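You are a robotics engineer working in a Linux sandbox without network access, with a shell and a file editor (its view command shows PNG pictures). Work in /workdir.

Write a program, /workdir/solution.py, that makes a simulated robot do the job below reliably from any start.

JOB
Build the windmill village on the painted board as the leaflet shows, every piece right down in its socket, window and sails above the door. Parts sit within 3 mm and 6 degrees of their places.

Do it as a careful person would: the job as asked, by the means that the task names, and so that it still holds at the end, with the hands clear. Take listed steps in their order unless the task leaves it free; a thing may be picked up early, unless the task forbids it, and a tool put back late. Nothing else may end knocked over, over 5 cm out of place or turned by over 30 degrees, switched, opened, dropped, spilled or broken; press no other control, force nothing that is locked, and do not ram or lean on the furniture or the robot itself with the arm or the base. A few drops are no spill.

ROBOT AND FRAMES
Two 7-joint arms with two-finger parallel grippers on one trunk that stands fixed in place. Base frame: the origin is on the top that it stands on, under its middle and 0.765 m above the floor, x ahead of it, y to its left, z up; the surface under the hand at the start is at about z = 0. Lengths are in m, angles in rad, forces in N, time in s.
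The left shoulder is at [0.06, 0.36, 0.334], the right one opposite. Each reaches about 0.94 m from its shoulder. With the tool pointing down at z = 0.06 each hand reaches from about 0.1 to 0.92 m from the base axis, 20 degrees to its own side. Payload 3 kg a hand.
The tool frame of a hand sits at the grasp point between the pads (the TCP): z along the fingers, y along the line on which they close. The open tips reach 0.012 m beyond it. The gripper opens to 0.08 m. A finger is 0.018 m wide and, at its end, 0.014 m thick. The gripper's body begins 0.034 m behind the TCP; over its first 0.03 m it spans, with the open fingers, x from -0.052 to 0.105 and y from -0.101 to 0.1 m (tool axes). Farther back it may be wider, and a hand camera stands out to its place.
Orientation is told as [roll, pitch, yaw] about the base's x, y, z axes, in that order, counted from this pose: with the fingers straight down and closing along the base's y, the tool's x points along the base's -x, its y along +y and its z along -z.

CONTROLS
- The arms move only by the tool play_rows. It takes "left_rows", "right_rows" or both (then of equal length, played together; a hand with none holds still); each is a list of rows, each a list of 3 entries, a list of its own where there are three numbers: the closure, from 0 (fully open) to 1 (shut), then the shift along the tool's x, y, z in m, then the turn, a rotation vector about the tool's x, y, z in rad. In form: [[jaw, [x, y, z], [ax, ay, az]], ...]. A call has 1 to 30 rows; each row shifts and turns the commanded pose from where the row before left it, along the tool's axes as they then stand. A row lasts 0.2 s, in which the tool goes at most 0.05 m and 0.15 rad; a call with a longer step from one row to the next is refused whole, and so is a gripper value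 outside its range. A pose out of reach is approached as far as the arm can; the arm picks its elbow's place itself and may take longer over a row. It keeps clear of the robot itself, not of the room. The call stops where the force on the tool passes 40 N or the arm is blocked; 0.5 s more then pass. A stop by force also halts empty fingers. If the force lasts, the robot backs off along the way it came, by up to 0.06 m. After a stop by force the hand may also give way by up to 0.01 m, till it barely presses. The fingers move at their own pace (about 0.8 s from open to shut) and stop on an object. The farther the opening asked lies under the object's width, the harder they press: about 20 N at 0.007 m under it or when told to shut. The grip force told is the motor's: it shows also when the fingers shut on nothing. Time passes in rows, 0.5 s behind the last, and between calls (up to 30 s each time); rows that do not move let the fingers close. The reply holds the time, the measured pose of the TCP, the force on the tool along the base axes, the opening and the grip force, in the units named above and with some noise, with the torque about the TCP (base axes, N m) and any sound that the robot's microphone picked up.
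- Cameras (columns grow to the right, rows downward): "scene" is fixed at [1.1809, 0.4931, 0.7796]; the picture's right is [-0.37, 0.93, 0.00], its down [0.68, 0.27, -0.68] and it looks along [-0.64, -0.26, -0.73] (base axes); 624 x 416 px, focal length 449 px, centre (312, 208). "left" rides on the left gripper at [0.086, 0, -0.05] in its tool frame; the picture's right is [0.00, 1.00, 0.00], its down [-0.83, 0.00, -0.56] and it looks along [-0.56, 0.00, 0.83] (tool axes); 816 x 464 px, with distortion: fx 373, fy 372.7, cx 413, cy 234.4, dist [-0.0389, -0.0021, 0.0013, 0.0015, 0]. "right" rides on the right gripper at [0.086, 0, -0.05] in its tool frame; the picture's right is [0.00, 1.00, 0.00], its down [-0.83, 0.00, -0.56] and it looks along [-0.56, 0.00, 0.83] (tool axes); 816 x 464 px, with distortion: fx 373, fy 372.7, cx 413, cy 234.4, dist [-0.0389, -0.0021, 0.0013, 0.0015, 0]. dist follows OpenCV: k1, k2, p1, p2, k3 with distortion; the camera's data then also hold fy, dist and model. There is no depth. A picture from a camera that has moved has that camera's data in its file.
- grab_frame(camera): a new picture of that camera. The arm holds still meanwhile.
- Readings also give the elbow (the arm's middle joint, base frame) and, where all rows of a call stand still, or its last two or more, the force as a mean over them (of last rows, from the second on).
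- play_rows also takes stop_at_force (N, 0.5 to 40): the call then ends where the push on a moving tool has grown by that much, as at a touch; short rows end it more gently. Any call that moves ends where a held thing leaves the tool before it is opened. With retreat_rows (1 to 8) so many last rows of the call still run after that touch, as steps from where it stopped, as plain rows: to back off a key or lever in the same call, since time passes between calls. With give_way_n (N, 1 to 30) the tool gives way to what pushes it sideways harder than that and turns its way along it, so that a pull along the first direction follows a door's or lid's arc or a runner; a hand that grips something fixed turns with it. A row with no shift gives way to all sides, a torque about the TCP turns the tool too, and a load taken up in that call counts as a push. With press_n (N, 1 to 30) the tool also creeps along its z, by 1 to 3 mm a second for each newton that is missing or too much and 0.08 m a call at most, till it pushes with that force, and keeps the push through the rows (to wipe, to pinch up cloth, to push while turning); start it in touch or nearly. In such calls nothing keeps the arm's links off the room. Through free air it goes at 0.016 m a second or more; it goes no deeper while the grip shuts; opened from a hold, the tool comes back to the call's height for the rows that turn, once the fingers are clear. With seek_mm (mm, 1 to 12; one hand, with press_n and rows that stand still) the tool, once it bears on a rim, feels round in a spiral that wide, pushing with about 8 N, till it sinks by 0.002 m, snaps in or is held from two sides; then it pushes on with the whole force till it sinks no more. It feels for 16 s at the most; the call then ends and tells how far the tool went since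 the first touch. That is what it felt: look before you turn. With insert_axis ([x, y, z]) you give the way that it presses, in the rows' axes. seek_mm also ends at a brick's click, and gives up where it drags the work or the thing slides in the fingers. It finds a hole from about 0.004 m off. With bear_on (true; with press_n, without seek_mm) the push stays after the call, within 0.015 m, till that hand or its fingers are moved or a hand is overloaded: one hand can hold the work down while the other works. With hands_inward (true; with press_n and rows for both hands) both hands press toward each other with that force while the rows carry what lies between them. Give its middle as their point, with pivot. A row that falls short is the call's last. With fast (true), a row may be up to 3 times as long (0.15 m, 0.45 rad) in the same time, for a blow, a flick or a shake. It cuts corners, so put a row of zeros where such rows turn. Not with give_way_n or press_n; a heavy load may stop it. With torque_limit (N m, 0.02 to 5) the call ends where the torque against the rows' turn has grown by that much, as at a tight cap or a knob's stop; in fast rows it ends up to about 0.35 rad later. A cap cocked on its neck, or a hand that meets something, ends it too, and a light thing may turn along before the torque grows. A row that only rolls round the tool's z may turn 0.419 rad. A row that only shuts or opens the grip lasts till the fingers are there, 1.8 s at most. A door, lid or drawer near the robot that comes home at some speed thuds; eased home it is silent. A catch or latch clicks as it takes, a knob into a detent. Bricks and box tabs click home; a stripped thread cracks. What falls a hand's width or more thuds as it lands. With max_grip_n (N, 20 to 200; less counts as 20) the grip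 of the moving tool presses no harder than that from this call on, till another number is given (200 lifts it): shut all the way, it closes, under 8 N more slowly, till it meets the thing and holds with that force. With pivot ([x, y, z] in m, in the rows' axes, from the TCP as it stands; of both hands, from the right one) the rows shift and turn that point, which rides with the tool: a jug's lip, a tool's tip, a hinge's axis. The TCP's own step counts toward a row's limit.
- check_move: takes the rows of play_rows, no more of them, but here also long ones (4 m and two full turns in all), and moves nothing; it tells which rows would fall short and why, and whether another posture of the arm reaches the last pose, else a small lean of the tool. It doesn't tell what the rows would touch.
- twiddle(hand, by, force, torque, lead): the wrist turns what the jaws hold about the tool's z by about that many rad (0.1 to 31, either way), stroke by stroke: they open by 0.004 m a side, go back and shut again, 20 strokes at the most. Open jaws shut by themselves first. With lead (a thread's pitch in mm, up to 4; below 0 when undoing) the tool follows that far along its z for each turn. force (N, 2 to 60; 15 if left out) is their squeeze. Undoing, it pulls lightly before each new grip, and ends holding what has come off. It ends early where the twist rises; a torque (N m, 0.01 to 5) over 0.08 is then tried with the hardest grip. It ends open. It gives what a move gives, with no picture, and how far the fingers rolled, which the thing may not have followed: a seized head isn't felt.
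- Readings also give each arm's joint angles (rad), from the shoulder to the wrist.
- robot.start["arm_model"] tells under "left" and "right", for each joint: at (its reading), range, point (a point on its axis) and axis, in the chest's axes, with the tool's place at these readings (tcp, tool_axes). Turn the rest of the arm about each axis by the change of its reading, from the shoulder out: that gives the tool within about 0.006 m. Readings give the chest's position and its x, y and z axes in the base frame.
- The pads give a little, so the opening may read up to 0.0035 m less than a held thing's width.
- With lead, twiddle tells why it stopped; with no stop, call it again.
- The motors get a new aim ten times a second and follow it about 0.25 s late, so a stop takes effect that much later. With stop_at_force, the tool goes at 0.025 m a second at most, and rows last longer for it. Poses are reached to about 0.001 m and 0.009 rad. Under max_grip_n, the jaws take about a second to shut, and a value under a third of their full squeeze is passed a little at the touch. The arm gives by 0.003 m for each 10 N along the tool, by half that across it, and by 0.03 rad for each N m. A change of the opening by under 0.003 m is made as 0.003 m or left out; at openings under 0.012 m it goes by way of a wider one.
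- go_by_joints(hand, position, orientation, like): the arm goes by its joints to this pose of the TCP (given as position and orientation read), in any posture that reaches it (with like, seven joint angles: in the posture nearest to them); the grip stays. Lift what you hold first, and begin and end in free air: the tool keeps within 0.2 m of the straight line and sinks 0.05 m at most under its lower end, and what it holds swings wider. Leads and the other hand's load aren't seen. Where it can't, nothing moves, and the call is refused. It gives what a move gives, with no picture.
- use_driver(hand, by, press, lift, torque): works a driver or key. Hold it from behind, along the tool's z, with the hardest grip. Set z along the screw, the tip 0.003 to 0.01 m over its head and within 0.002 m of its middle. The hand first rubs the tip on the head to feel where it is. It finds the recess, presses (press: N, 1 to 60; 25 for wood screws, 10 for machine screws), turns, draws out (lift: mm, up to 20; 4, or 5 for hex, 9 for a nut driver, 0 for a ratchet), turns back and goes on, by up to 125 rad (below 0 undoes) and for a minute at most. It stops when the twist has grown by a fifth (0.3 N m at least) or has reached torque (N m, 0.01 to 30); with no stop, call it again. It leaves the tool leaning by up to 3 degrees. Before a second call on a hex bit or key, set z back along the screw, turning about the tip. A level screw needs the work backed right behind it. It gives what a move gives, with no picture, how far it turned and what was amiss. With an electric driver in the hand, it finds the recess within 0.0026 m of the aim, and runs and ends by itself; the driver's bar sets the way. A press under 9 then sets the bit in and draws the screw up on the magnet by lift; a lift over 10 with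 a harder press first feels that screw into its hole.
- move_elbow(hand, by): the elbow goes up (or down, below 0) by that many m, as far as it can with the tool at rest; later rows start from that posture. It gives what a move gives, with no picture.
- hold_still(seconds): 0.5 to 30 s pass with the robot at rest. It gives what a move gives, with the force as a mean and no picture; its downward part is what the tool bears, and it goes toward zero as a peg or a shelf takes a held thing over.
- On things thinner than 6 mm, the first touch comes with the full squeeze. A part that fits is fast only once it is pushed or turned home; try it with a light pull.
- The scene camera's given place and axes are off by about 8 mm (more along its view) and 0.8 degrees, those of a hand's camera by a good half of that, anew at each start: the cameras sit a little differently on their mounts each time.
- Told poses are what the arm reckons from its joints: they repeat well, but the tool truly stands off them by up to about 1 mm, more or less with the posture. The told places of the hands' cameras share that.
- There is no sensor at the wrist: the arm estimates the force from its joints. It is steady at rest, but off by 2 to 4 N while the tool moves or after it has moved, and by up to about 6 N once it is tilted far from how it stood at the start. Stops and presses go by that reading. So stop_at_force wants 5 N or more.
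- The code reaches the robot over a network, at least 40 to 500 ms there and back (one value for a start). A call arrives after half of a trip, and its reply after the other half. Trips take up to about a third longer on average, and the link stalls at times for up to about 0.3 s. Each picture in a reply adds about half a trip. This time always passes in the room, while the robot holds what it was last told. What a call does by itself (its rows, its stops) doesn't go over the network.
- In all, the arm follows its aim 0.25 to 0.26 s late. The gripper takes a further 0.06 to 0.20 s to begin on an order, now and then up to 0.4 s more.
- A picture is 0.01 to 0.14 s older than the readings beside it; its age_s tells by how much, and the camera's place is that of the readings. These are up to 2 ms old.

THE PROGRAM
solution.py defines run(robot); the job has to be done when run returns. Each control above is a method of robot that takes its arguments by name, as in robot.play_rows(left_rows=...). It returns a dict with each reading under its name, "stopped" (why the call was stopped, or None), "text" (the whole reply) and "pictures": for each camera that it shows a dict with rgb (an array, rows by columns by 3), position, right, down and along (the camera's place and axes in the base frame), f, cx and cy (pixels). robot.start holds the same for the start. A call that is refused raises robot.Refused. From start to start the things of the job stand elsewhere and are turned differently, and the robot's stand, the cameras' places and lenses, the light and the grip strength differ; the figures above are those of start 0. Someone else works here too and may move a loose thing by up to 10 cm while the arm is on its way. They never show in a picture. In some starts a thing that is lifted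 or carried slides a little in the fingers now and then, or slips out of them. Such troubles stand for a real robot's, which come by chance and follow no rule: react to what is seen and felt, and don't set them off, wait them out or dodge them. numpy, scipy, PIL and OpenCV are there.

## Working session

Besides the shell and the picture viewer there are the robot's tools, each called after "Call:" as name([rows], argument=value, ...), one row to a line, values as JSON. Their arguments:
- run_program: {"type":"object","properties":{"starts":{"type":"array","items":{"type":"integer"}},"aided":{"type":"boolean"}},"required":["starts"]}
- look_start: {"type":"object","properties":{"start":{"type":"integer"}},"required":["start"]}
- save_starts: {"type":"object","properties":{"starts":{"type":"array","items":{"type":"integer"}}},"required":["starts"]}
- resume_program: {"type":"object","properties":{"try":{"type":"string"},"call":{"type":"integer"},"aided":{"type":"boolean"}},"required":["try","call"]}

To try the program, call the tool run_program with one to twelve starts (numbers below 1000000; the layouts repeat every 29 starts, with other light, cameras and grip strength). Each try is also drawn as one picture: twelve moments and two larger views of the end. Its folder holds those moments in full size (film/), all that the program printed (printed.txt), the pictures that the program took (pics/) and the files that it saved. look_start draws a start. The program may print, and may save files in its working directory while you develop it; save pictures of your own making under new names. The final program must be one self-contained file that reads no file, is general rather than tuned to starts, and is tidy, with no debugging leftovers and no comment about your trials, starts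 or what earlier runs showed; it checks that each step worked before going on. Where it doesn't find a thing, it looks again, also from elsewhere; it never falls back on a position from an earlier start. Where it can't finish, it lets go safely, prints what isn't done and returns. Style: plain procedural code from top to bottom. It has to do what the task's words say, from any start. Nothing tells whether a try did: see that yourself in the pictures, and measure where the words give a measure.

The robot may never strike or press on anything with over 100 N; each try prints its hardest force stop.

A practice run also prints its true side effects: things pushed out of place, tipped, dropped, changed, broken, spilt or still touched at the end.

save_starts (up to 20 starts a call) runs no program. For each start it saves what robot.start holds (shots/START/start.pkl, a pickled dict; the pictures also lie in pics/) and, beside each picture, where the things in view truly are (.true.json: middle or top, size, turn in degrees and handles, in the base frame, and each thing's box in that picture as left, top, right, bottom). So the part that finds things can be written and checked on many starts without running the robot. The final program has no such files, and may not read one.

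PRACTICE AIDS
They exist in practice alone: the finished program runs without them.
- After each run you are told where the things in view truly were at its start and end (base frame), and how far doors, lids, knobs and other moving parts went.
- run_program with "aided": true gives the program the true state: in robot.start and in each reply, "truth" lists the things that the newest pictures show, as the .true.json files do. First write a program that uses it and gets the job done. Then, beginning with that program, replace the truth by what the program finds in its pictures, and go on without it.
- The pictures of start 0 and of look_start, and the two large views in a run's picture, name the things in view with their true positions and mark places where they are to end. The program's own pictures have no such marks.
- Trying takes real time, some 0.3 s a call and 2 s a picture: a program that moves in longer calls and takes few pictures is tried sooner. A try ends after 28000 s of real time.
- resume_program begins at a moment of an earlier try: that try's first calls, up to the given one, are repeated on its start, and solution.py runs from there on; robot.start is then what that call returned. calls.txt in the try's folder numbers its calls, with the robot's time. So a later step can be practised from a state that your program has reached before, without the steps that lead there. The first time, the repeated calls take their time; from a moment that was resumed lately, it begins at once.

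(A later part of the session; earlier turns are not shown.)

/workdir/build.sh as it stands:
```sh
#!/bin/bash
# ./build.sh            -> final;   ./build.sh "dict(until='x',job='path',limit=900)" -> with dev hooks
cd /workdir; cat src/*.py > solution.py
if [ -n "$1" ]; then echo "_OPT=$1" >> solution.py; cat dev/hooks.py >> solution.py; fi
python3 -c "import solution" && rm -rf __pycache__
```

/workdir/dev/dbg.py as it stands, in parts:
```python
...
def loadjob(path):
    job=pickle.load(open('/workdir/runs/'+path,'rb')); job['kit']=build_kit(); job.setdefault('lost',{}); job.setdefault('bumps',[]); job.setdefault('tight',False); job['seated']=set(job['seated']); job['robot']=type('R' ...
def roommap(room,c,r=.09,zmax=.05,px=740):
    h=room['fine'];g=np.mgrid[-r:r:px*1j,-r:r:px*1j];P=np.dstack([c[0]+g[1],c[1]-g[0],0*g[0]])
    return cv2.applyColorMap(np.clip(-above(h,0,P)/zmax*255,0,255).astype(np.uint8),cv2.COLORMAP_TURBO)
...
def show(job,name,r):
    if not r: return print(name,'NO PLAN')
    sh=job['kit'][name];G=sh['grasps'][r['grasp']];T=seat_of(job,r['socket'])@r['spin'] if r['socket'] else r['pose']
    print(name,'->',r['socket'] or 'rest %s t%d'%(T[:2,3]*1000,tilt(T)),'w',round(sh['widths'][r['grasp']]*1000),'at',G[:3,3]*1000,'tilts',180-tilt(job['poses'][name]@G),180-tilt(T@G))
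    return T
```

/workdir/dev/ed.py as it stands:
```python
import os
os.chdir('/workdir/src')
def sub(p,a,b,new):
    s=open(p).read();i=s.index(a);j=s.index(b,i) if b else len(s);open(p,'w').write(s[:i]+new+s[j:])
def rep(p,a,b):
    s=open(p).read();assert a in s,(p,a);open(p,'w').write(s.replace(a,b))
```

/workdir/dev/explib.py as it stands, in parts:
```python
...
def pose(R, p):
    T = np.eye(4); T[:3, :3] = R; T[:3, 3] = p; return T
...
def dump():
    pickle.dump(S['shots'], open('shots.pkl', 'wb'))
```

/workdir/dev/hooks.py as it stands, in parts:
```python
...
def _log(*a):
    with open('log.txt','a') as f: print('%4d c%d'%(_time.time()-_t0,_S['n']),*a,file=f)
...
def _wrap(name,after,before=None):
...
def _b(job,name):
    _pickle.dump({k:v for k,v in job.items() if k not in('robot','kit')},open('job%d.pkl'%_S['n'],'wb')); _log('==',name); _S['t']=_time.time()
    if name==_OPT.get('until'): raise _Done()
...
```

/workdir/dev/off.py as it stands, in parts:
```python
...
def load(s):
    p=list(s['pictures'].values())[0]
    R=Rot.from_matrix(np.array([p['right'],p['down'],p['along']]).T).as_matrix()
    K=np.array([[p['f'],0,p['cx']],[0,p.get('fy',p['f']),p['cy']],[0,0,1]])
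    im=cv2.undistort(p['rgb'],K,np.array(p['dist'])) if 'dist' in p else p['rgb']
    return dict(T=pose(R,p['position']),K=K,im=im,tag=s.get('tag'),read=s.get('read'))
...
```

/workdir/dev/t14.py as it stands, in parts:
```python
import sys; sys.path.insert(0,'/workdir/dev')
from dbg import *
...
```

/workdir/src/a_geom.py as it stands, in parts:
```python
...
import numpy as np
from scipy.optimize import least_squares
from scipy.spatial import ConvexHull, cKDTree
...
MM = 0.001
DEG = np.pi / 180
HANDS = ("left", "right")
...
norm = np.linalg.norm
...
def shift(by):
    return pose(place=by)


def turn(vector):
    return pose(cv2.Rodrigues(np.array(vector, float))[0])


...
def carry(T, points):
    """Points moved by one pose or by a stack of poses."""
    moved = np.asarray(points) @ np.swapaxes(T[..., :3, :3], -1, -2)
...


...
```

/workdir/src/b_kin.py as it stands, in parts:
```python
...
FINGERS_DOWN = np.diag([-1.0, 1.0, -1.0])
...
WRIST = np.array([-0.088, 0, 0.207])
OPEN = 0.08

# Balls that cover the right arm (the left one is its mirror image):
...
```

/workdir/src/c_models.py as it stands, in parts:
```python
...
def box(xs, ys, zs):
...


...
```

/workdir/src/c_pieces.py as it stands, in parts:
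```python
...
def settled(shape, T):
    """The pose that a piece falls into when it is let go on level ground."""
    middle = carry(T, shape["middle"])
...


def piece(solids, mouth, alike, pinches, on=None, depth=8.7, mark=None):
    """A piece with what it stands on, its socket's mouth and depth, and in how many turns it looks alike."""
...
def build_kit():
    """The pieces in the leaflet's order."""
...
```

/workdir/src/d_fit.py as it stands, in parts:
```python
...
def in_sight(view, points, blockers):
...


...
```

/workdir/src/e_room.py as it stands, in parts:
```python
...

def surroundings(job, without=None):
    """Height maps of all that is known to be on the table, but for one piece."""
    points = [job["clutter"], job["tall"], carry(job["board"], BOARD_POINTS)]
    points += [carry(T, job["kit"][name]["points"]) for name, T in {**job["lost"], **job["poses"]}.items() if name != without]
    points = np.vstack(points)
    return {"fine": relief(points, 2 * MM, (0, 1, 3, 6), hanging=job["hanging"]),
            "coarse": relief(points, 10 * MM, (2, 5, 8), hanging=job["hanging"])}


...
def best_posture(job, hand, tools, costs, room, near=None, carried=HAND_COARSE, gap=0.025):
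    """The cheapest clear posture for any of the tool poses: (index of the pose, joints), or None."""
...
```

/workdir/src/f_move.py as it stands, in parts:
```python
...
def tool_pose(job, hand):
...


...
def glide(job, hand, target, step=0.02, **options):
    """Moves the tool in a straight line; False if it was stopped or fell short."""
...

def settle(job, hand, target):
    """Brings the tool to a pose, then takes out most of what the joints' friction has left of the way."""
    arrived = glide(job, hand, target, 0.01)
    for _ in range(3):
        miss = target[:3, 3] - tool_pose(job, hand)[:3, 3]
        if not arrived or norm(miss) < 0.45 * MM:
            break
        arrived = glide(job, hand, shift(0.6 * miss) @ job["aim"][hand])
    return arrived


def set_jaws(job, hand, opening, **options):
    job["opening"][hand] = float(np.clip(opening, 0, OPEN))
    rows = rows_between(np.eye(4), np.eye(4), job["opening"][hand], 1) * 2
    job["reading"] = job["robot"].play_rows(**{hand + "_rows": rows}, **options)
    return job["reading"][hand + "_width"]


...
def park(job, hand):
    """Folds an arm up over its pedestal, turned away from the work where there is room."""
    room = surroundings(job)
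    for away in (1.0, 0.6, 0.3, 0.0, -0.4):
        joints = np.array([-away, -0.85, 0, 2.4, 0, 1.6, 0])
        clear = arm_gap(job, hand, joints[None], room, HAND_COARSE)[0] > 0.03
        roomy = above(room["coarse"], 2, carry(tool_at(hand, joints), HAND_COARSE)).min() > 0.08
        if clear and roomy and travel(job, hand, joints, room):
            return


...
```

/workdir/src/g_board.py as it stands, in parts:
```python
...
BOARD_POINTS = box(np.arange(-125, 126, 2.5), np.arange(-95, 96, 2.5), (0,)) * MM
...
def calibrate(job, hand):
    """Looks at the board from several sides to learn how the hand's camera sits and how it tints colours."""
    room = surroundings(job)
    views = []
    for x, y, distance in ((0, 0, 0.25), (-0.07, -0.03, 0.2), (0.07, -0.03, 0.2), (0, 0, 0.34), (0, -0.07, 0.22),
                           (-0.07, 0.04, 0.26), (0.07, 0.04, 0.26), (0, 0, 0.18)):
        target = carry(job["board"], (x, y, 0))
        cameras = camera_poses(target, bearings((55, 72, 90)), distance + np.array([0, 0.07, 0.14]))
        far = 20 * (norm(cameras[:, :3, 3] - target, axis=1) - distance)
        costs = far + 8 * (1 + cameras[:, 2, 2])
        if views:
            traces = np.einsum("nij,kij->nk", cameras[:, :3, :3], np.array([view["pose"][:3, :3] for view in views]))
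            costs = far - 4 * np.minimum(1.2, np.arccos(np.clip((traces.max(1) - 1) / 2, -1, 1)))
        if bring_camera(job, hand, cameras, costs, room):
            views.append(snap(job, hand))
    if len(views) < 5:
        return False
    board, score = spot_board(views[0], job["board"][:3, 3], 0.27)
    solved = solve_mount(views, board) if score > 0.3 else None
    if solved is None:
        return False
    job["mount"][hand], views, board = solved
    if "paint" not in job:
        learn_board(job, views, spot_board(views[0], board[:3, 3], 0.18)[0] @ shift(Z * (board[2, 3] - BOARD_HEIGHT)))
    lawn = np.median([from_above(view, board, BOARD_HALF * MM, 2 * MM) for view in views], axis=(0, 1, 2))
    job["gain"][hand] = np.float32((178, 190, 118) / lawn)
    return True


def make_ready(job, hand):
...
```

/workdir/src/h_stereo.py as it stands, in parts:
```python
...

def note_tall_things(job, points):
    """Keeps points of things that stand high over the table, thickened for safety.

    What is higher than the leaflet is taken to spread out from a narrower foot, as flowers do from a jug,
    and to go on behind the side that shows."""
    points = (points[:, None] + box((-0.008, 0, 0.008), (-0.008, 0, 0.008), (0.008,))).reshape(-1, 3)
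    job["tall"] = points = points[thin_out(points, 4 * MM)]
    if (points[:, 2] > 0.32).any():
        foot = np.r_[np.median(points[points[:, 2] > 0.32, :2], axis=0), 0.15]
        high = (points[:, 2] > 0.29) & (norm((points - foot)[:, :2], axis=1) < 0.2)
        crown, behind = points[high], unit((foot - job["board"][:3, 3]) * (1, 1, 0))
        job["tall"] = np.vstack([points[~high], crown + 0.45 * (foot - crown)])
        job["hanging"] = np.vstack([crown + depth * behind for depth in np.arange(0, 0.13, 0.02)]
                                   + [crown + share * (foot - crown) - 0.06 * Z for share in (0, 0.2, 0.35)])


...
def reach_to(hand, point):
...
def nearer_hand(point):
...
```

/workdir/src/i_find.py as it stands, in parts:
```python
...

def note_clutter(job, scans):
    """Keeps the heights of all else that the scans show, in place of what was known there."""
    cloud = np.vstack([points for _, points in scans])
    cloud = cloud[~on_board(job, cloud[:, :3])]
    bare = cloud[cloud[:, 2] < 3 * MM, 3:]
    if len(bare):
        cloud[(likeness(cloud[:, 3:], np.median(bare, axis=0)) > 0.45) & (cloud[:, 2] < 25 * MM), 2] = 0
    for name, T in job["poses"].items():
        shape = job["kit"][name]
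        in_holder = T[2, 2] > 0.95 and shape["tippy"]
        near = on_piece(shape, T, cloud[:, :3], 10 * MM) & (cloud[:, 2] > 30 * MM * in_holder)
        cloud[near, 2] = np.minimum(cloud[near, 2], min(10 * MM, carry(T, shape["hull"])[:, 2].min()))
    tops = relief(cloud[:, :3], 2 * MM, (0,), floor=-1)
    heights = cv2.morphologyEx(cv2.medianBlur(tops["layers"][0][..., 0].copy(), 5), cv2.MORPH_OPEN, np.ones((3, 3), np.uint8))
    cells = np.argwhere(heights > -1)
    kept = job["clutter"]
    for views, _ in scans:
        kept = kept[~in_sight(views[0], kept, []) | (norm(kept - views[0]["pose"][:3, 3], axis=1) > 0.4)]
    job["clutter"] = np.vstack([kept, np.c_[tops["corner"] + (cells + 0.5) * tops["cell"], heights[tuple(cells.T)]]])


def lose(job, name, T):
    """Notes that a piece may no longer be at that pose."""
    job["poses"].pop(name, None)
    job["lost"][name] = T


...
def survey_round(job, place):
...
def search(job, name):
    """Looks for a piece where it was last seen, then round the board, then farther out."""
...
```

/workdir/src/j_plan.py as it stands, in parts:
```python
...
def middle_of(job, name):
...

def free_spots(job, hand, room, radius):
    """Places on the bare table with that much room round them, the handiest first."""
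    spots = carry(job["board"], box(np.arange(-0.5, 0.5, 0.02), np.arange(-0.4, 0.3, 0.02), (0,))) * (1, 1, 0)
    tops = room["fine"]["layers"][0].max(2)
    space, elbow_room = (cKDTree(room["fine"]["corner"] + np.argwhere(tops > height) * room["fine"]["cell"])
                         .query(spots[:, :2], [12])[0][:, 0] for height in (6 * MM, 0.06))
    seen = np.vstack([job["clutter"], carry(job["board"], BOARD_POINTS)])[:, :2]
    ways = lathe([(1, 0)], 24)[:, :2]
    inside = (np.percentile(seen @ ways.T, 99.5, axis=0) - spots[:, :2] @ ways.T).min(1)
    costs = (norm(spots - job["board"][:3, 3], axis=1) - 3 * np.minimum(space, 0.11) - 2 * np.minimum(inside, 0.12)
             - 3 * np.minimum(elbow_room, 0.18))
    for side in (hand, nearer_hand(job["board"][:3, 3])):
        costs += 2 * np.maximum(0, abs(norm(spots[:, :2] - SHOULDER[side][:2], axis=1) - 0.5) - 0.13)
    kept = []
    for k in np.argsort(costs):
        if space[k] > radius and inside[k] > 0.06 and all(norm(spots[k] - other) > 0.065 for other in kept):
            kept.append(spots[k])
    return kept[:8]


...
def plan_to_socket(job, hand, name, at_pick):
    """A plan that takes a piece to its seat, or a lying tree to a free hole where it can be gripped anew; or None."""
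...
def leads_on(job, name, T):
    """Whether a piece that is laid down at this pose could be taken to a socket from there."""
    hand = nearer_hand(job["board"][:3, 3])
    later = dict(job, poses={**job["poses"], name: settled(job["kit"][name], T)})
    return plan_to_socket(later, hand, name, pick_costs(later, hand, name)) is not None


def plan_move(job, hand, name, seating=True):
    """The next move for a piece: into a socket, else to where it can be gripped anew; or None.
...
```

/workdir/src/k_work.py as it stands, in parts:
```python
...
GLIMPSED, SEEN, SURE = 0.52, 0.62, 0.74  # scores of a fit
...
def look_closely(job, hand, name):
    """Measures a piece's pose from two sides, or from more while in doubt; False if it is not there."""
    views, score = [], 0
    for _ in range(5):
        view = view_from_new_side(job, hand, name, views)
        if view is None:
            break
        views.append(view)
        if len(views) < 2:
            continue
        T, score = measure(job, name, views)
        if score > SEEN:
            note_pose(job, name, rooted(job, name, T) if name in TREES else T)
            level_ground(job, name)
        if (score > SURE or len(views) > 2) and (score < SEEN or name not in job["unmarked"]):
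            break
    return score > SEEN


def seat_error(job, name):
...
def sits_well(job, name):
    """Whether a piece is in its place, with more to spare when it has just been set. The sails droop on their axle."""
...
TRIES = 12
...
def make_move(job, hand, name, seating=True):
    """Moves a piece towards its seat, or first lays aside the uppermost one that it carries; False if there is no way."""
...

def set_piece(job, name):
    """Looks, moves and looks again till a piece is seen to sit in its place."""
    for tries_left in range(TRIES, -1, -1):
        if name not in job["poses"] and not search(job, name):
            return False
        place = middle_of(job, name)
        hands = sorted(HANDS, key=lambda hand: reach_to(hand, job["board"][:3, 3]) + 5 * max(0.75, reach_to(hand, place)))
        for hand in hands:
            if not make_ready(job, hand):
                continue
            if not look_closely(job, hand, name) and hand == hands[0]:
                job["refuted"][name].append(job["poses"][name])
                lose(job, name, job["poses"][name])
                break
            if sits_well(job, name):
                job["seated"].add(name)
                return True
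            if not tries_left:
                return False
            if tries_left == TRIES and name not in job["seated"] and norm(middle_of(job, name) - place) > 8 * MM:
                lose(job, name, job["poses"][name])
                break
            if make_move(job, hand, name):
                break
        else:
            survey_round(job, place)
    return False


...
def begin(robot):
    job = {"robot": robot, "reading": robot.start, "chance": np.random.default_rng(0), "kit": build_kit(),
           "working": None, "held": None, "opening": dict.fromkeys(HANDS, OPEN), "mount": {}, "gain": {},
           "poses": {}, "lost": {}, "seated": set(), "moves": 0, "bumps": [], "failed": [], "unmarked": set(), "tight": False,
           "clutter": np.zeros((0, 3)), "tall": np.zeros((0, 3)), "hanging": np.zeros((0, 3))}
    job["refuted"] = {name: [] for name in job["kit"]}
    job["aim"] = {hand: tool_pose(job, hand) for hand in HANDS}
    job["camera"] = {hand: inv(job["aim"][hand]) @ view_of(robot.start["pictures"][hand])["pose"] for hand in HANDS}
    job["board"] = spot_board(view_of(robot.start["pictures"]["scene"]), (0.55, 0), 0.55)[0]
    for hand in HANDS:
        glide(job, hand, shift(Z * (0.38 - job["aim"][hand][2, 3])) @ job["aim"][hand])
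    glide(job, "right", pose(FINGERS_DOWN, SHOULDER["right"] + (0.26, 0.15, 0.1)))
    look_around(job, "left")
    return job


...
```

View /workdir/v/a.png

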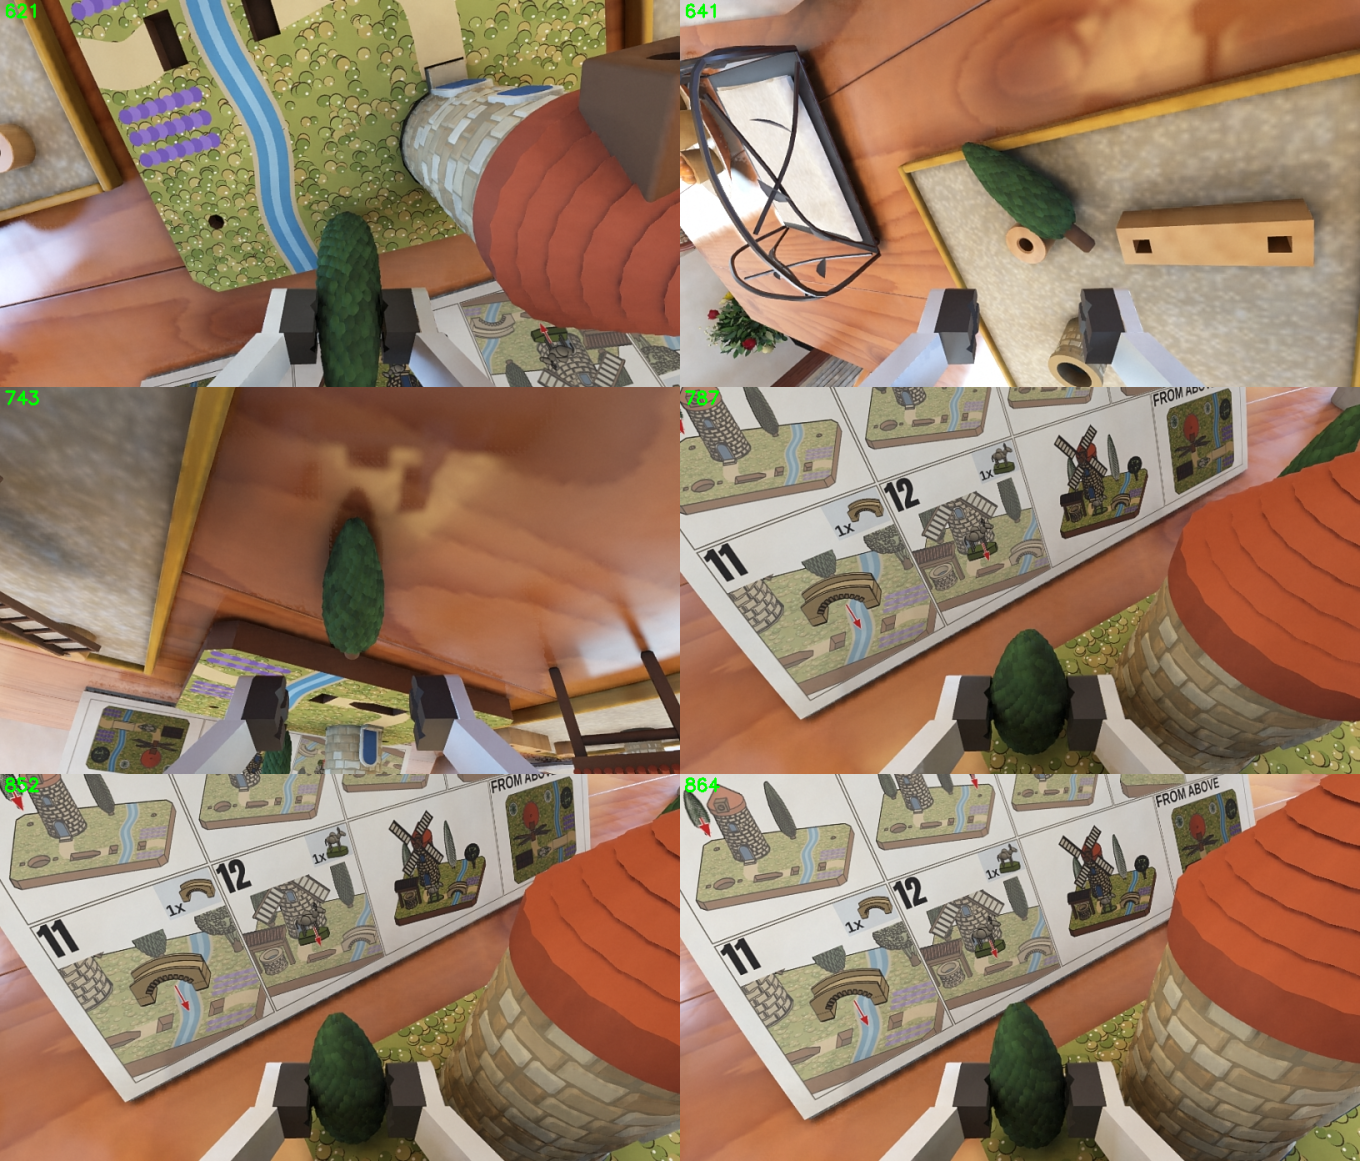

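```bash
cd /workdir/dev; python3 - <<'E'
from ed import *
rep('a_geom.py','from scipy.optimize import','from scipy.ndimage import label\nfrom scipy.optimize import')
sub('e_room.py','def surroundings(','    points += [carry(T','''def surroundings(job, without=None):
    """Height maps of all that is on the table, but for one piece. Where no scan has reached, the tallest may stand."""
    points = [job["clutter"], job["tall"], job["unseen"] + 0.135 * Z, carry(job["board"], BOARD_POINTS)]
''')
sub('f_move.py','def settle(','def set_jaws','''def settle(job, hand, target):
    """Brings the tool to a pose, then takes out most of what the joints' friction has left of the way."""
    arrived = glide(job, hand, target, 0.01)
    for _ in range(3):
        miss = target[:3, 3] - tool_pose(job, hand)[:3, 3]
        beyond = shift(0.6 * miss) @ job["aim"][hand]
        if not arrived or norm(miss) < 0.45 * MM or norm((beyond - tool_pose(job, hand))[:3, 3]) > 3.5 * MM:
            break
        arrived = glide(job, hand, beyond)
    return arrived


''')
rep('h_stereo.py','''def note_tall_things(''','''def of_large_bodies(points):
    """The points without the small clusters that false matches give."""
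    cells = ((points - points.min(0, initial=0)) / 0.025).astype(int)
    taken = np.zeros(cells.max(0, initial=0) + 1, bool)
    taken[tuple(cells.T)] = True
    body = label(taken, np.ones((3, 3, 3)))[0][tuple(cells.T)]
    return points[np.bincount(body)[body] > 300]


def note_tall_things(''')
rep('h_stereo.py','    note_tall_things(job, points)\n','    note_tall_things(job, of_large_bodies(points))\n')
sub('i_find.py','    kept = job["clutter"]','\n\n\ndef lose','''    for (views, _), key in itertools.product(scans, ("clutter", "unseen")):
        known = job[key]
        job[key] = known[~in_sight(views[0], known, []) | (norm(known - views[0]["pose"][:3, 3], axis=1) > 0.4)]
    fresh = np.c_[tops["corner"] + (cells + 0.5) * tops["cell"], heights[tuple(cells.T)]]
    job["clutter"] = np.vstack([job["clutter"], fresh])
    job["unseen"] = job["unseen"][cKDTree(fresh[:, :2]).query(job["unseen"][:, :2])[0] > 0.02]''')
rep('k_work.py','''    for hand in HANDS:
        glide(job, hand, shift(Z * (0.38''','''    job["unseen"] = carry(job["board"], box(np.arange(-0.55, 0.55, 0.01), np.arange(-0.4, 0.1, 0.01), (0,))) * (1, 1, 0)
    for hand in HANDS:
        glide(job, hand, shift(Z * (0.38''')
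rep('k_work.py','''or from more while in doubt; False if it is not there."""''','''or from more while in doubt.

    Gives False if it is not there, and None if this hand can't get to look."""''')
rep('k_work.py','''            break
    return score > SEEN
''','''            break
    return bool(score > SEEN) if len(views) > 1 else None
''')
rep('k_work.py','''            if not make_ready(job, hand):
                continue
            if not look_closely(job, hand, name) and hand == hands[0]:
''','''            there = look_closely(job, hand, name) if make_ready(job, hand) else None
            if there is None:
                continue
            if not there:
''')
os.chdir('/workdir/dev')
rep('hooks.py',"job.setdefault('tight',False);","job.setdefault('tight',False); job.setdefault('unseen',np.zeros((0,3)));")
rep('dbg.py',"job.setdefault('tight',False);","job.setdefault('tight',False); job.setdefault('unseen',np.zeros((0,3)));")
open('hooks.py','a').write('''
def _a(r,b,points): _log('tall',len(points),len(r)); np.save('tall.npy',points.astype(np.float32))
_wrap('of_large_bodies',_a)
''')
E
sed -n 54,60p ../src/d_fit.py; sed -n 1,9p ../src/g_board.py; sed -n 95,138p ../src/g_board.py
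```

```text
def in_sight(view, points, blockers):
    seen = within(view, project(view, points)[0], 4)
    for shape, T in blockers + view["fingers"]:
        seen[seen] = ~hidden_by(shape, T, view["pose"][:3, 3], points[seen])
    return seen


# ---------------------------------------------------------------- the board (mm; origin amid its top, the door toward -y)

BOARD_HALF = np.array([125, 95])
BOARD_HEIGHT = 18.7 * MM
BOARD_POINTS = box(np.arange(-125, 126, 2.5), np.arange(-95, 96, 2.5), (0,)) * MM
BOARD_BULK = joined([solid(box((-125, 125), (-95, 95), (-18, -0.5)))])
PIXEL = 0.5 * MM


def solve_mount(views, board):
    """How the camera sits off its told place, from views of the board: (that offset, each view's pose, the board)."""
    paint = board_chart(views[0], board)
    matches = [match_paint(paint, view, board, 44) for view in views[1:]]
    firsts = [project(views[0], carry(board, places))[0] for places, _ in matches]

    def cameras(x):
        return [dict(view, pose=view["pose"] @ motion(x[:6] * MM) @ motion(own * MM))
                for view, own in zip(views, np.pad(x[7:], (0, 7 + 6 * len(views) - len(x))).reshape(-1, 6))]

    def misses(x):
        first, *rest = cameras(x)
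        eye = first["pose"][:3, 3]
        ways = [rays(first, pixels) for pixels in firsts]
        return np.vstack([project(view, eye + way / way[:, 2:] * (board[2, 3] + x[6] * MM - eye[2]))[0] - match[1]
                          for view, way, match in zip(rest, ways, matches)])

    if sum(len(places) > 40 for places, _ in matches) < 3:
        return None
    x = np.zeros(7)
    for scale in (8, 1):
        x = least_squares(lambda x: np.r_[misses(x).ravel(), 0.05 * x], x, loss="cauchy", f_scale=scale).x
    x = np.r_[x, np.zeros(6 * len(views))]
    stiffness = np.r_[[0.1] * 6, 2, [3.3, 3.3, 3.3, 0.7, 0.7, 0.7] * len(views)]
    for limit in (2.5, 0.7):
        good = norm(misses(x), axis=1) < limit
        x = least_squares(lambda x: np.r_[misses(x)[good].ravel() / 0.3, stiffness * x], x).x
    return (motion(x[:6] * MM), cameras(x), shift(Z * x[6] * MM) @ board) if good.sum() > 150 else None


def learn_board(job, views, board):
    """Sets the board's pose from its sockets' outlines and keeps a plan of its paint."""
    mask = board_mask(SOCKETS, PIXEL)
    to_plane = chart_to_plane(BOARD_HALF * MM, PIXEL)
    for blur in (8, 2, 1):
        chart = np.median([c / np.median(c) for c in (board_chart(view, board) + 1 for view in views)], axis=0)
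        dark = np.clip((0.75 - chart) / 0.3, 0, 1) * board_mask([oblong(-6, 5, 113, 82)], PIXEL)
        warp = cv2.findTransformECC(cv2.GaussianBlur(mask, (0, 0), blur), cv2.GaussianBlur(dark, (0, 0), blur),
                                    np.eye(2, 3, dtype=np.float32), cv2.MOTION_EUCLIDEAN, (3, 60, 1e-6))[1]
        flat = to_plane @ np.vstack([warp, Z]) @ inv(to_plane)
        board = board @ shift((*flat[:2, 2], 0)) @ turn(Z * np.arctan2(flat[1, 0], flat[0, 0]))
    job["board"] = board
    job["paint"] = 170 * np.median([c / np.median(c) for c in (board_chart(view, board) + 1 for view in views)], axis=0)
```

```bash
cd /workdir/dev; python3 - <<'E'
from ed import *
rep('g_board.py','distance + np.array([0, 0.07, 0.14]))','distance + np.array([0, 0.035, 0.07, 0.14]))')
E
cat > t24.py <<'E'
from dbg import *
ims=[]
for f in ('035_start92/scan242','035_start94/scan278','035_start95/scan*'):
    job,scans=pickle.load(open(glob.glob('/workdir/runs/'+f+'.pkl')[0],'rb'));job['kit']=build_kit()
    job["unseen"] = carry(job["board"], box(np.arange(-0.55, 0.55, 0.01), np.arange(-0.4, 0.1, 0.01), (0,))) * (1, 1, 0)
    note_clutter(job,scans);t=time.time();room=surroundings(job);print(time.time()-t)
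    ims.append(cv2.dilate(roommap(room,job['board'][:3,3],.6,.2,600),np.ones((2,2),np.uint8)))
cv2.imwrite('/workdir/v/a.png',np.hstack(ims))
E
python3 t24.py
```

```text
0.11185169219970703
0.10572409629821777
0.12159037590026855
```

View /workdir/v/a.png

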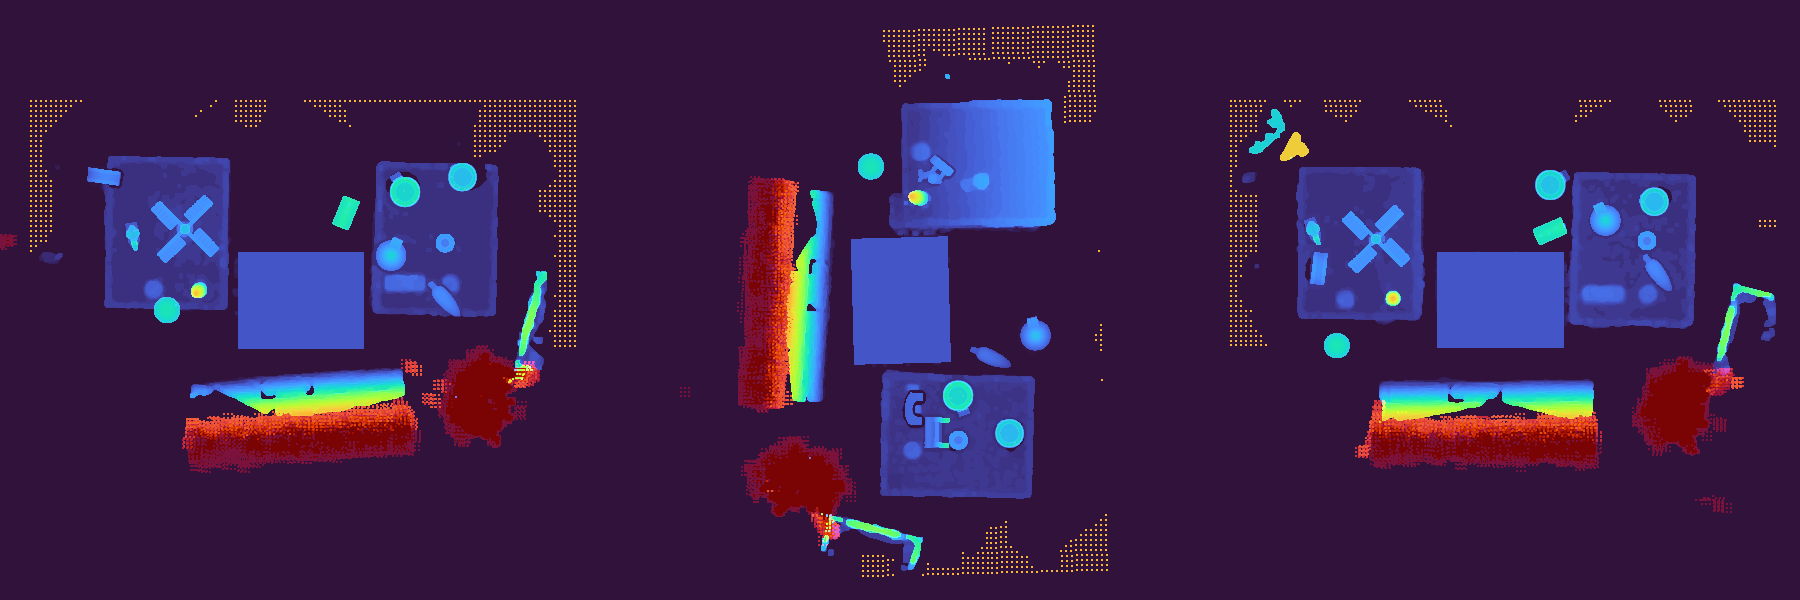

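```bash
cd /workdir; awk '/== sail cross/{f++} /== stone well/{if(f)exit} f' runs/035_start94/log.txt | cut -c1-200 | head -14; cat tab.py | head -20; python3 - <<'E'
import glob,json
for s in range(29):
    out={}
    for f in glob.glob(f'/workdir/shots/{s}/pics/*.true.json')+ (glob.glob(f'/workdir/shots/39/pics/*.true.json') if s==10 else []):
        for t in json.load(open(f))['things']: out[t['name']]=t
    print(s,' '.join('%s:%d'%(n.replace('mill ','').replace('little ','').replace(' ','')[:9],t['tilt']) for n,t in sorted(out.items()) if t['tilt']>3 and 'leaf' not in n), [out[n]['centre'] for n in out if n=='sail cross'])
E
```

```text
1617 c1049 == sail cross
1625 c1055  look l sail cross True 0.76 2 mid [701.3 363.6  19.5] tilt 26  
1626 c1055   plan l rest [539.6 306.9] t0 w 16 at [ 0. -0. 47.] tilts 26 0
1661 c1085  look l sail cross True 0.79 2 mid [539.8 307.3  20.9] tilt 0  
1665 c1085   plan l rest [383.  182.5] t0 w 16 at [ 0. -0. 47.] tilts 0 0
1694 c1108  look r sail cross False 0.73 1 mid [383.  182.2  52.2] tilt 0  
1754 c1153 recognise 3 scans; missing ['stone bridge']
1755 c1153  look r sail cross False 0.73 1 mid [383.  182.2  52.2] tilt 0  
1818 c1198 recognise 3 scans; missing []
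1819 c1198  look r sail cross False 0.73 1 mid [383.  182.2  52.2] tilt 0  
1877 c1243 recognise 3 scans; missing ['stone bridge']
1878 c1243  look r sail cross False 0.73 1 mid [383.  182.2  52.2] tilt 0  
1941 c1288 recognise 3 scans; missing ['sail cross', 'stone bridge']
2174 c1424 recognise 9 scans; missing ['sail cross']
import json,glob,os
S=sorted(int(s) for s in os.listdir('shots'))
T={}
for s in S:
    for f in glob.glob(f'shots/{s}/pics/*.true.json'):
        for t in json.load(open(f))['things']:
            n=t['name']
            if 'tray' in n: n+=' near' if t['centre'][0]<.5 else ' far'
            T.setdefault(n,{})[s]=t
for n in T:
    print('==',n, {tuple(t['size']) for t in T[n].values()}, {k for t in T[n].values() for k in t})
    last=None
    for s,t in T[n].items():
        r=(t['centre'],t['yaw'],t['tilt'],t['foot_top_z'])
        if r!=last: print(s,*[int(round(v*1000)) for v in t['centre']],'y',int(t['yaw']),'t',t['tilt'],end=' | ')
        last=r
    print()
0 shortcypr:95 stonebrid:10 wellroof:94 [[0.262, 0.318, 0.03]]
1 shortcypr:87 stonebrid:10 wellroof:100 [[0.343, 0.304, 0.03]]
2 wellroof:90 [[0.304, 0.335, 0.03]]
3 shortcypr:95 wellroof:152 [[0.317, 0.326, 0.03]]
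4 shortcypr:95 wellroof:87 [[0.301, 0.331, 0.03]]
5 shortcypr:94 stonebrid:10 [[0.317, 0.326, 0.03]]
6  [[0.283, 0.324, 0.03]]
7 shortcypr:95 stonebrid:10 wellroof:152 [[0.718, 0.257, 0.022]]
8 shortcypr:95 [[0.307, 0.327, 0.03]]
9 shortcypr:95 wellroof:96 [[0.317, 0.326, 0.03]]
10 shortcypr:95 wellroof:152 [[0.358, 0.389, 0.03]]
11 shortcypr:95 stonebrid:10 wellroof:90 [[0.23, 0.297, 0.03]]
12 wellroof:90 [[0.317, 0.326, 0.03]]
13 shortcypr:95 [[0.317, 0.326, 0.03]]
14 wellroof:98 [[0.256, 0.318, 0.03]]
15 shortcypr:68 wellroof:103 [[0.317, 0.326, 0.03]]
16 shortcypr:95 wellroof:90 [[0.316, 0.332, 0.03]]
17 claydonke:88 olivetree:154 shortcypr:95 stonebrid:90 tallcypre:7 [[0.35, 0.332, 0.03]]
18 shortcypr:95 stonebrid:10 wellroof:90 [[0.317, 0.326, 0.03]]
19 shortcypr:95 stonebrid:10 wellroof:97 [[0.317, 0.326, 0.03]]
20 shortcypr:95 [[0.69, 0.167, 0.03]]
21 shortcypr:95 wellroof:77 [[0.317, 0.326, 0.03]]
22 claydonke:67 shortcypr:95 stonebrid:10 wellroof:77 [[0.28, 0.42, 0.03]]
23 stonebrid:10 [[0.301, 0.33, 0.03]]
24 shortcypr:95 wellroof:89 [[0.305, 0.337, 0.03]]
25 shortcypr:95 [[0.317, 0.326, 0.03]]
26 shortcypr:95 [[0.246, 0.296, 0.03]]
27 shortcypr:95 [[0.317, 0.326, 0.03]]
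28 shortcypr:95 wellroof:90 [[0.317, 0.326, 0.03]]
```

```bash
cd /workdir/dev; python3 - <<'E'
from ed import *
rep('b_kin.py','OPEN = 0.08\n','FOLDED = np.array([0, -0.85, 0, 2.4, 0, 1.6, 0])\nOPEN = 0.08\n')
rep('f_move.py','joints = np.array([-away, -0.85, 0, 2.4, 0, 1.6, 0])','joints = np.r_[-away, FOLDED[1:]]')
rep('j_plan.py','''def free_spots(job, hand, room, radius):''','''def builder_of(job):
    """The hand nearer to the board, and the job as it will be when the other arm is out of that one's way."""
    hand = nearer_hand(job["board"][:3, 3])
    return hand, dict(job, reading={**job["reading"], HANDS[hand == "left"] + "_joint angles": FOLDED})


def out_of_reach(job, hand, room, spot):
    tools = np.array([shift(spot + 0.03 * Z) @ turn(Z * a * DEG) @ pose(FINGERS_DOWN) for a in (0, 90, 180, 270)])
    return best_posture(job, hand, tools, np.zeros(4), room, gap=0.04) is None


def free_spots(job, hand, room, radius):''')
rep('j_plan.py','''    for side in (hand, nearer_hand(job["board"][:3, 3])):
''','''    builder, later = builder_of(job)
    for side in (hand, builder):
''')
rep('j_plan.py','''    return kept[:8]
''','''    if hand != builder:
        kept.sort(key=lambda spot: out_of_reach(job, hand, room, spot) or out_of_reach(later, builder, room, spot))
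    return kept[:8]
''')
sub('j_plan.py','''    hand = nearer_hand(job["board"][:3, 3])
    later = dict(job, poses''','    return plan_to_socket(later','''    hand, later = builder_of(job)
    later["poses"] = {**job["poses"], name: settled(job["kit"][name], T)}
''')
rep('i_find.py','''        note_clutter(job, scans)
''','''        note_clutter(job, scans)
    if len(job["poses"]) == len(job["kit"]):
        job["unseen"] = job["unseen"][:0]
''')
E
cat > t21.py <<'E'
from dbg import *
job=loadjob('035_start94/job1049.pkl');name='sail cross';sh=job['kit'][name]
for T in (job['poses'][name],shift((.718,.3,0))):
    job['poses'][name]=T
    t=time.time();room=surroundings(job,name);print([(s[:2],out_of_reach(job,'left',room,s),out_of_reach(builder_of(job)[1],'right',room,s)) for s in free_spots(job,'left',room,sh['radius']+.005)],time.time()-t)
    t=time.time();T=show(job,name,plan_move(job,'left',name));print(time.time()-t,leads_on(job,name,T))
cv2.imwrite('/workdir/v/a.png',roommap(room,job['board'][:3,3],.5,.1,600))
E
python3 t21.py
```

```text
[(array([0.38, 0.18]), True, True), (array([0.34, 0.24]), False, True), (array([0.54, 0.31]), False, True), (array([ 0.77, -0.09]), True, False), (array([0.36, 0.32]), False, True), (array([ 0.77, -0.17]), True, False), (array([0.3 , 0.18]), True, True), (array([0.62, 0.33]), False, True)] 0.8553745746612549
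sail cross -> rest [539.6  306.93] t0 w 16 at [ 0. -0. 47.] tilts 26 0
1.8813271522521973 True
[(array([0.38, 0.18]), True, True), (array([0.34, 0.24]), False, True), (array([0.54, 0.31]), False, True), (array([ 0.77, -0.09]), True, False), (array([0.36, 0.32]), False, True), (array([ 0.77, -0.17]), True, False), (array([0.3 , 0.18]), True, True), (array([0.62, 0.33]), False, True)] 0.7901899814605713
sail cross -> rest [382.98 182.54] t0 w 16 at [ 0. -0. 47.] tilts 0 0
1.5383527278900146 True
```

```bash
cd /workdir/dev; python3 - <<'E'
from ed import *
sub('k_work.py','def set_piece(','# ------','''def set_piece(job, name):
    """Looks, moves and looks again till a piece is seen to sit in its place."""
    for attempt in range(TRIES + 1):
        if name not in job["poses"] and not search(job, name):
            return False
        place, stretch = middle_of(job, name), 0.9 if attempt else 0.75
        hands = sorted(HANDS, key=lambda hand: reach_to(hand, job["board"][:3, 3]) + 5 * max(stretch, reach_to(hand, place)))
        looks = (look_closely(job, hand, name) for hand in hands if make_ready(job, hand))
        if not next((there for there in looks if there is not None), False):
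            job["refuted"][name].append(job["poses"][name])
            lose(job, name, job["poses"][name])
        elif sits_well(job, name):
            job["seated"].add(name)
            return True
        elif attempt == 0 and name not in job["seated"] and norm(middle_of(job, name) - place) > 8 * MM:
            lose(job, name, job["poses"][name])
        elif attempt < TRIES and not any(make_ready(job, hand) and make_move(job, hand, name) for hand in hands):
            survey_round(job, place)
    return False


''')
E
sed -i "s/^for T in (job/job['reading']['right_joint angles']=FOLDED\nfor T in (job/" t21.py; python3 t21.py; cd ..; rm -rf runs/035_start*/{pics,ov} runs/035_start*/{scan,noplan}*.pkl runs/025_start*/{job1[5-9],job2,noplan,stop}*.pkl; du -sh runs/* | sort -h | tail -5; ls -la runs/035_start95 | head -8
```

```text
[(array([0.38, 0.18]), False, True), (array([0.34, 0.24]), False, True), (array([0.54, 0.31]), False, True), (array([ 0.77, -0.09]), True, False), (array([0.36, 0.32]), False, True), (array([ 0.77, -0.17]), True, False), (array([0.3 , 0.18]), True, True), (array([0.62, 0.33]), False, True)] 0.6916542053222656
sail cross -> rest [539.6  306.93] t0 w 16 at [ 0. -0. 47.] tilts 26 0
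1.8332593441009521 True
[(array([0.38, 0.18]), False, True), (array([0.34, 0.24]), False, True), (array([0.54, 0.31]), False, True), (array([ 0.77, -0.09]), True, False), (array([0.36, 0.32]), False, True), (array([ 0.77, -0.17]), True, False), (array([0.3 , 0.18]), True, True), (array([0.62, 0.33]), False, True)] 0.7003064155578613
sail cross -> rest [382.98 182.54] t0 w 16 at [ 0. -0. 47.] tilts 0 0
1.4770410060882568 True
137M	runs/025_start107
195M	runs/025_start109
249M	runs/025_start88
253M	runs/035_start92
396M	runs/035_start95
total 401096
drwxr-xr-x  3 agent agent     4096 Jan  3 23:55 .
drwxr-xr-x 47 agent agent     4096 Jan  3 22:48 ..
-rw-r--r--  1 agent agent    34519 Jan  1  1970 calls.txt
drwxr-xr-x  2 agent agent     4096 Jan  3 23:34 film
-rw-r--r--  1 agent agent  2086824 Jan  1  1970 film.png
-rw-r--r--  1 agent agent 12453343 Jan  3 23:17 job1016.pkl
-rw-r--r--  1 agent agent 12453345 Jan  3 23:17 job1026.pkl
```

```bash
cd /workdir/dev; python3 - <<'E'
from ed import *
sub('j_plan.py','def builder_of(','def free_spots','')
rep('j_plan.py','''    builder, later = builder_of(job)
    for side in (hand, builder):
''','''    for side in (hand, nearer_hand(job["board"][:3, 3])):
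''')
sub('j_plan.py','    if hand != builder:','    return kept[:8]','')
sub('j_plan.py','''    hand, later = builder_of(job)''','    return plan_to_socket(later','''    hand = nearer_hand(job["board"][:3, 3])
    later = dict(job, poses={**job["poses"], name: settled(job["kit"][name], T)},
                 reading={**job["reading"], HANDS[hand == "left"] + "_joint angles": FOLDED})
''')
os.chdir('/workdir/dev')
rep('hooks.py',"""    _pickle.dump({k:v for k,v in job.items() if k not in('robot','kit')},open('job%d.pkl'%_S['n'],'wb')); _log('==',name)""","""    if name not in job['seated']: _pickle.dump({k:v for k,v in job.items() if k not in('robot','kit')},open('job%d.pkl'%_S['n'],'wb'))
    _log('==',name)""")
E
cd ..; rm -f runs/025_start{88,109}/*.pkl runs/035_start9[25]/job1[0-9][0-9][0-9].pkl; ./build.sh "dict(limit=700,quiet=2,total=3000,hard=2)"
```

```text
(no output)
```

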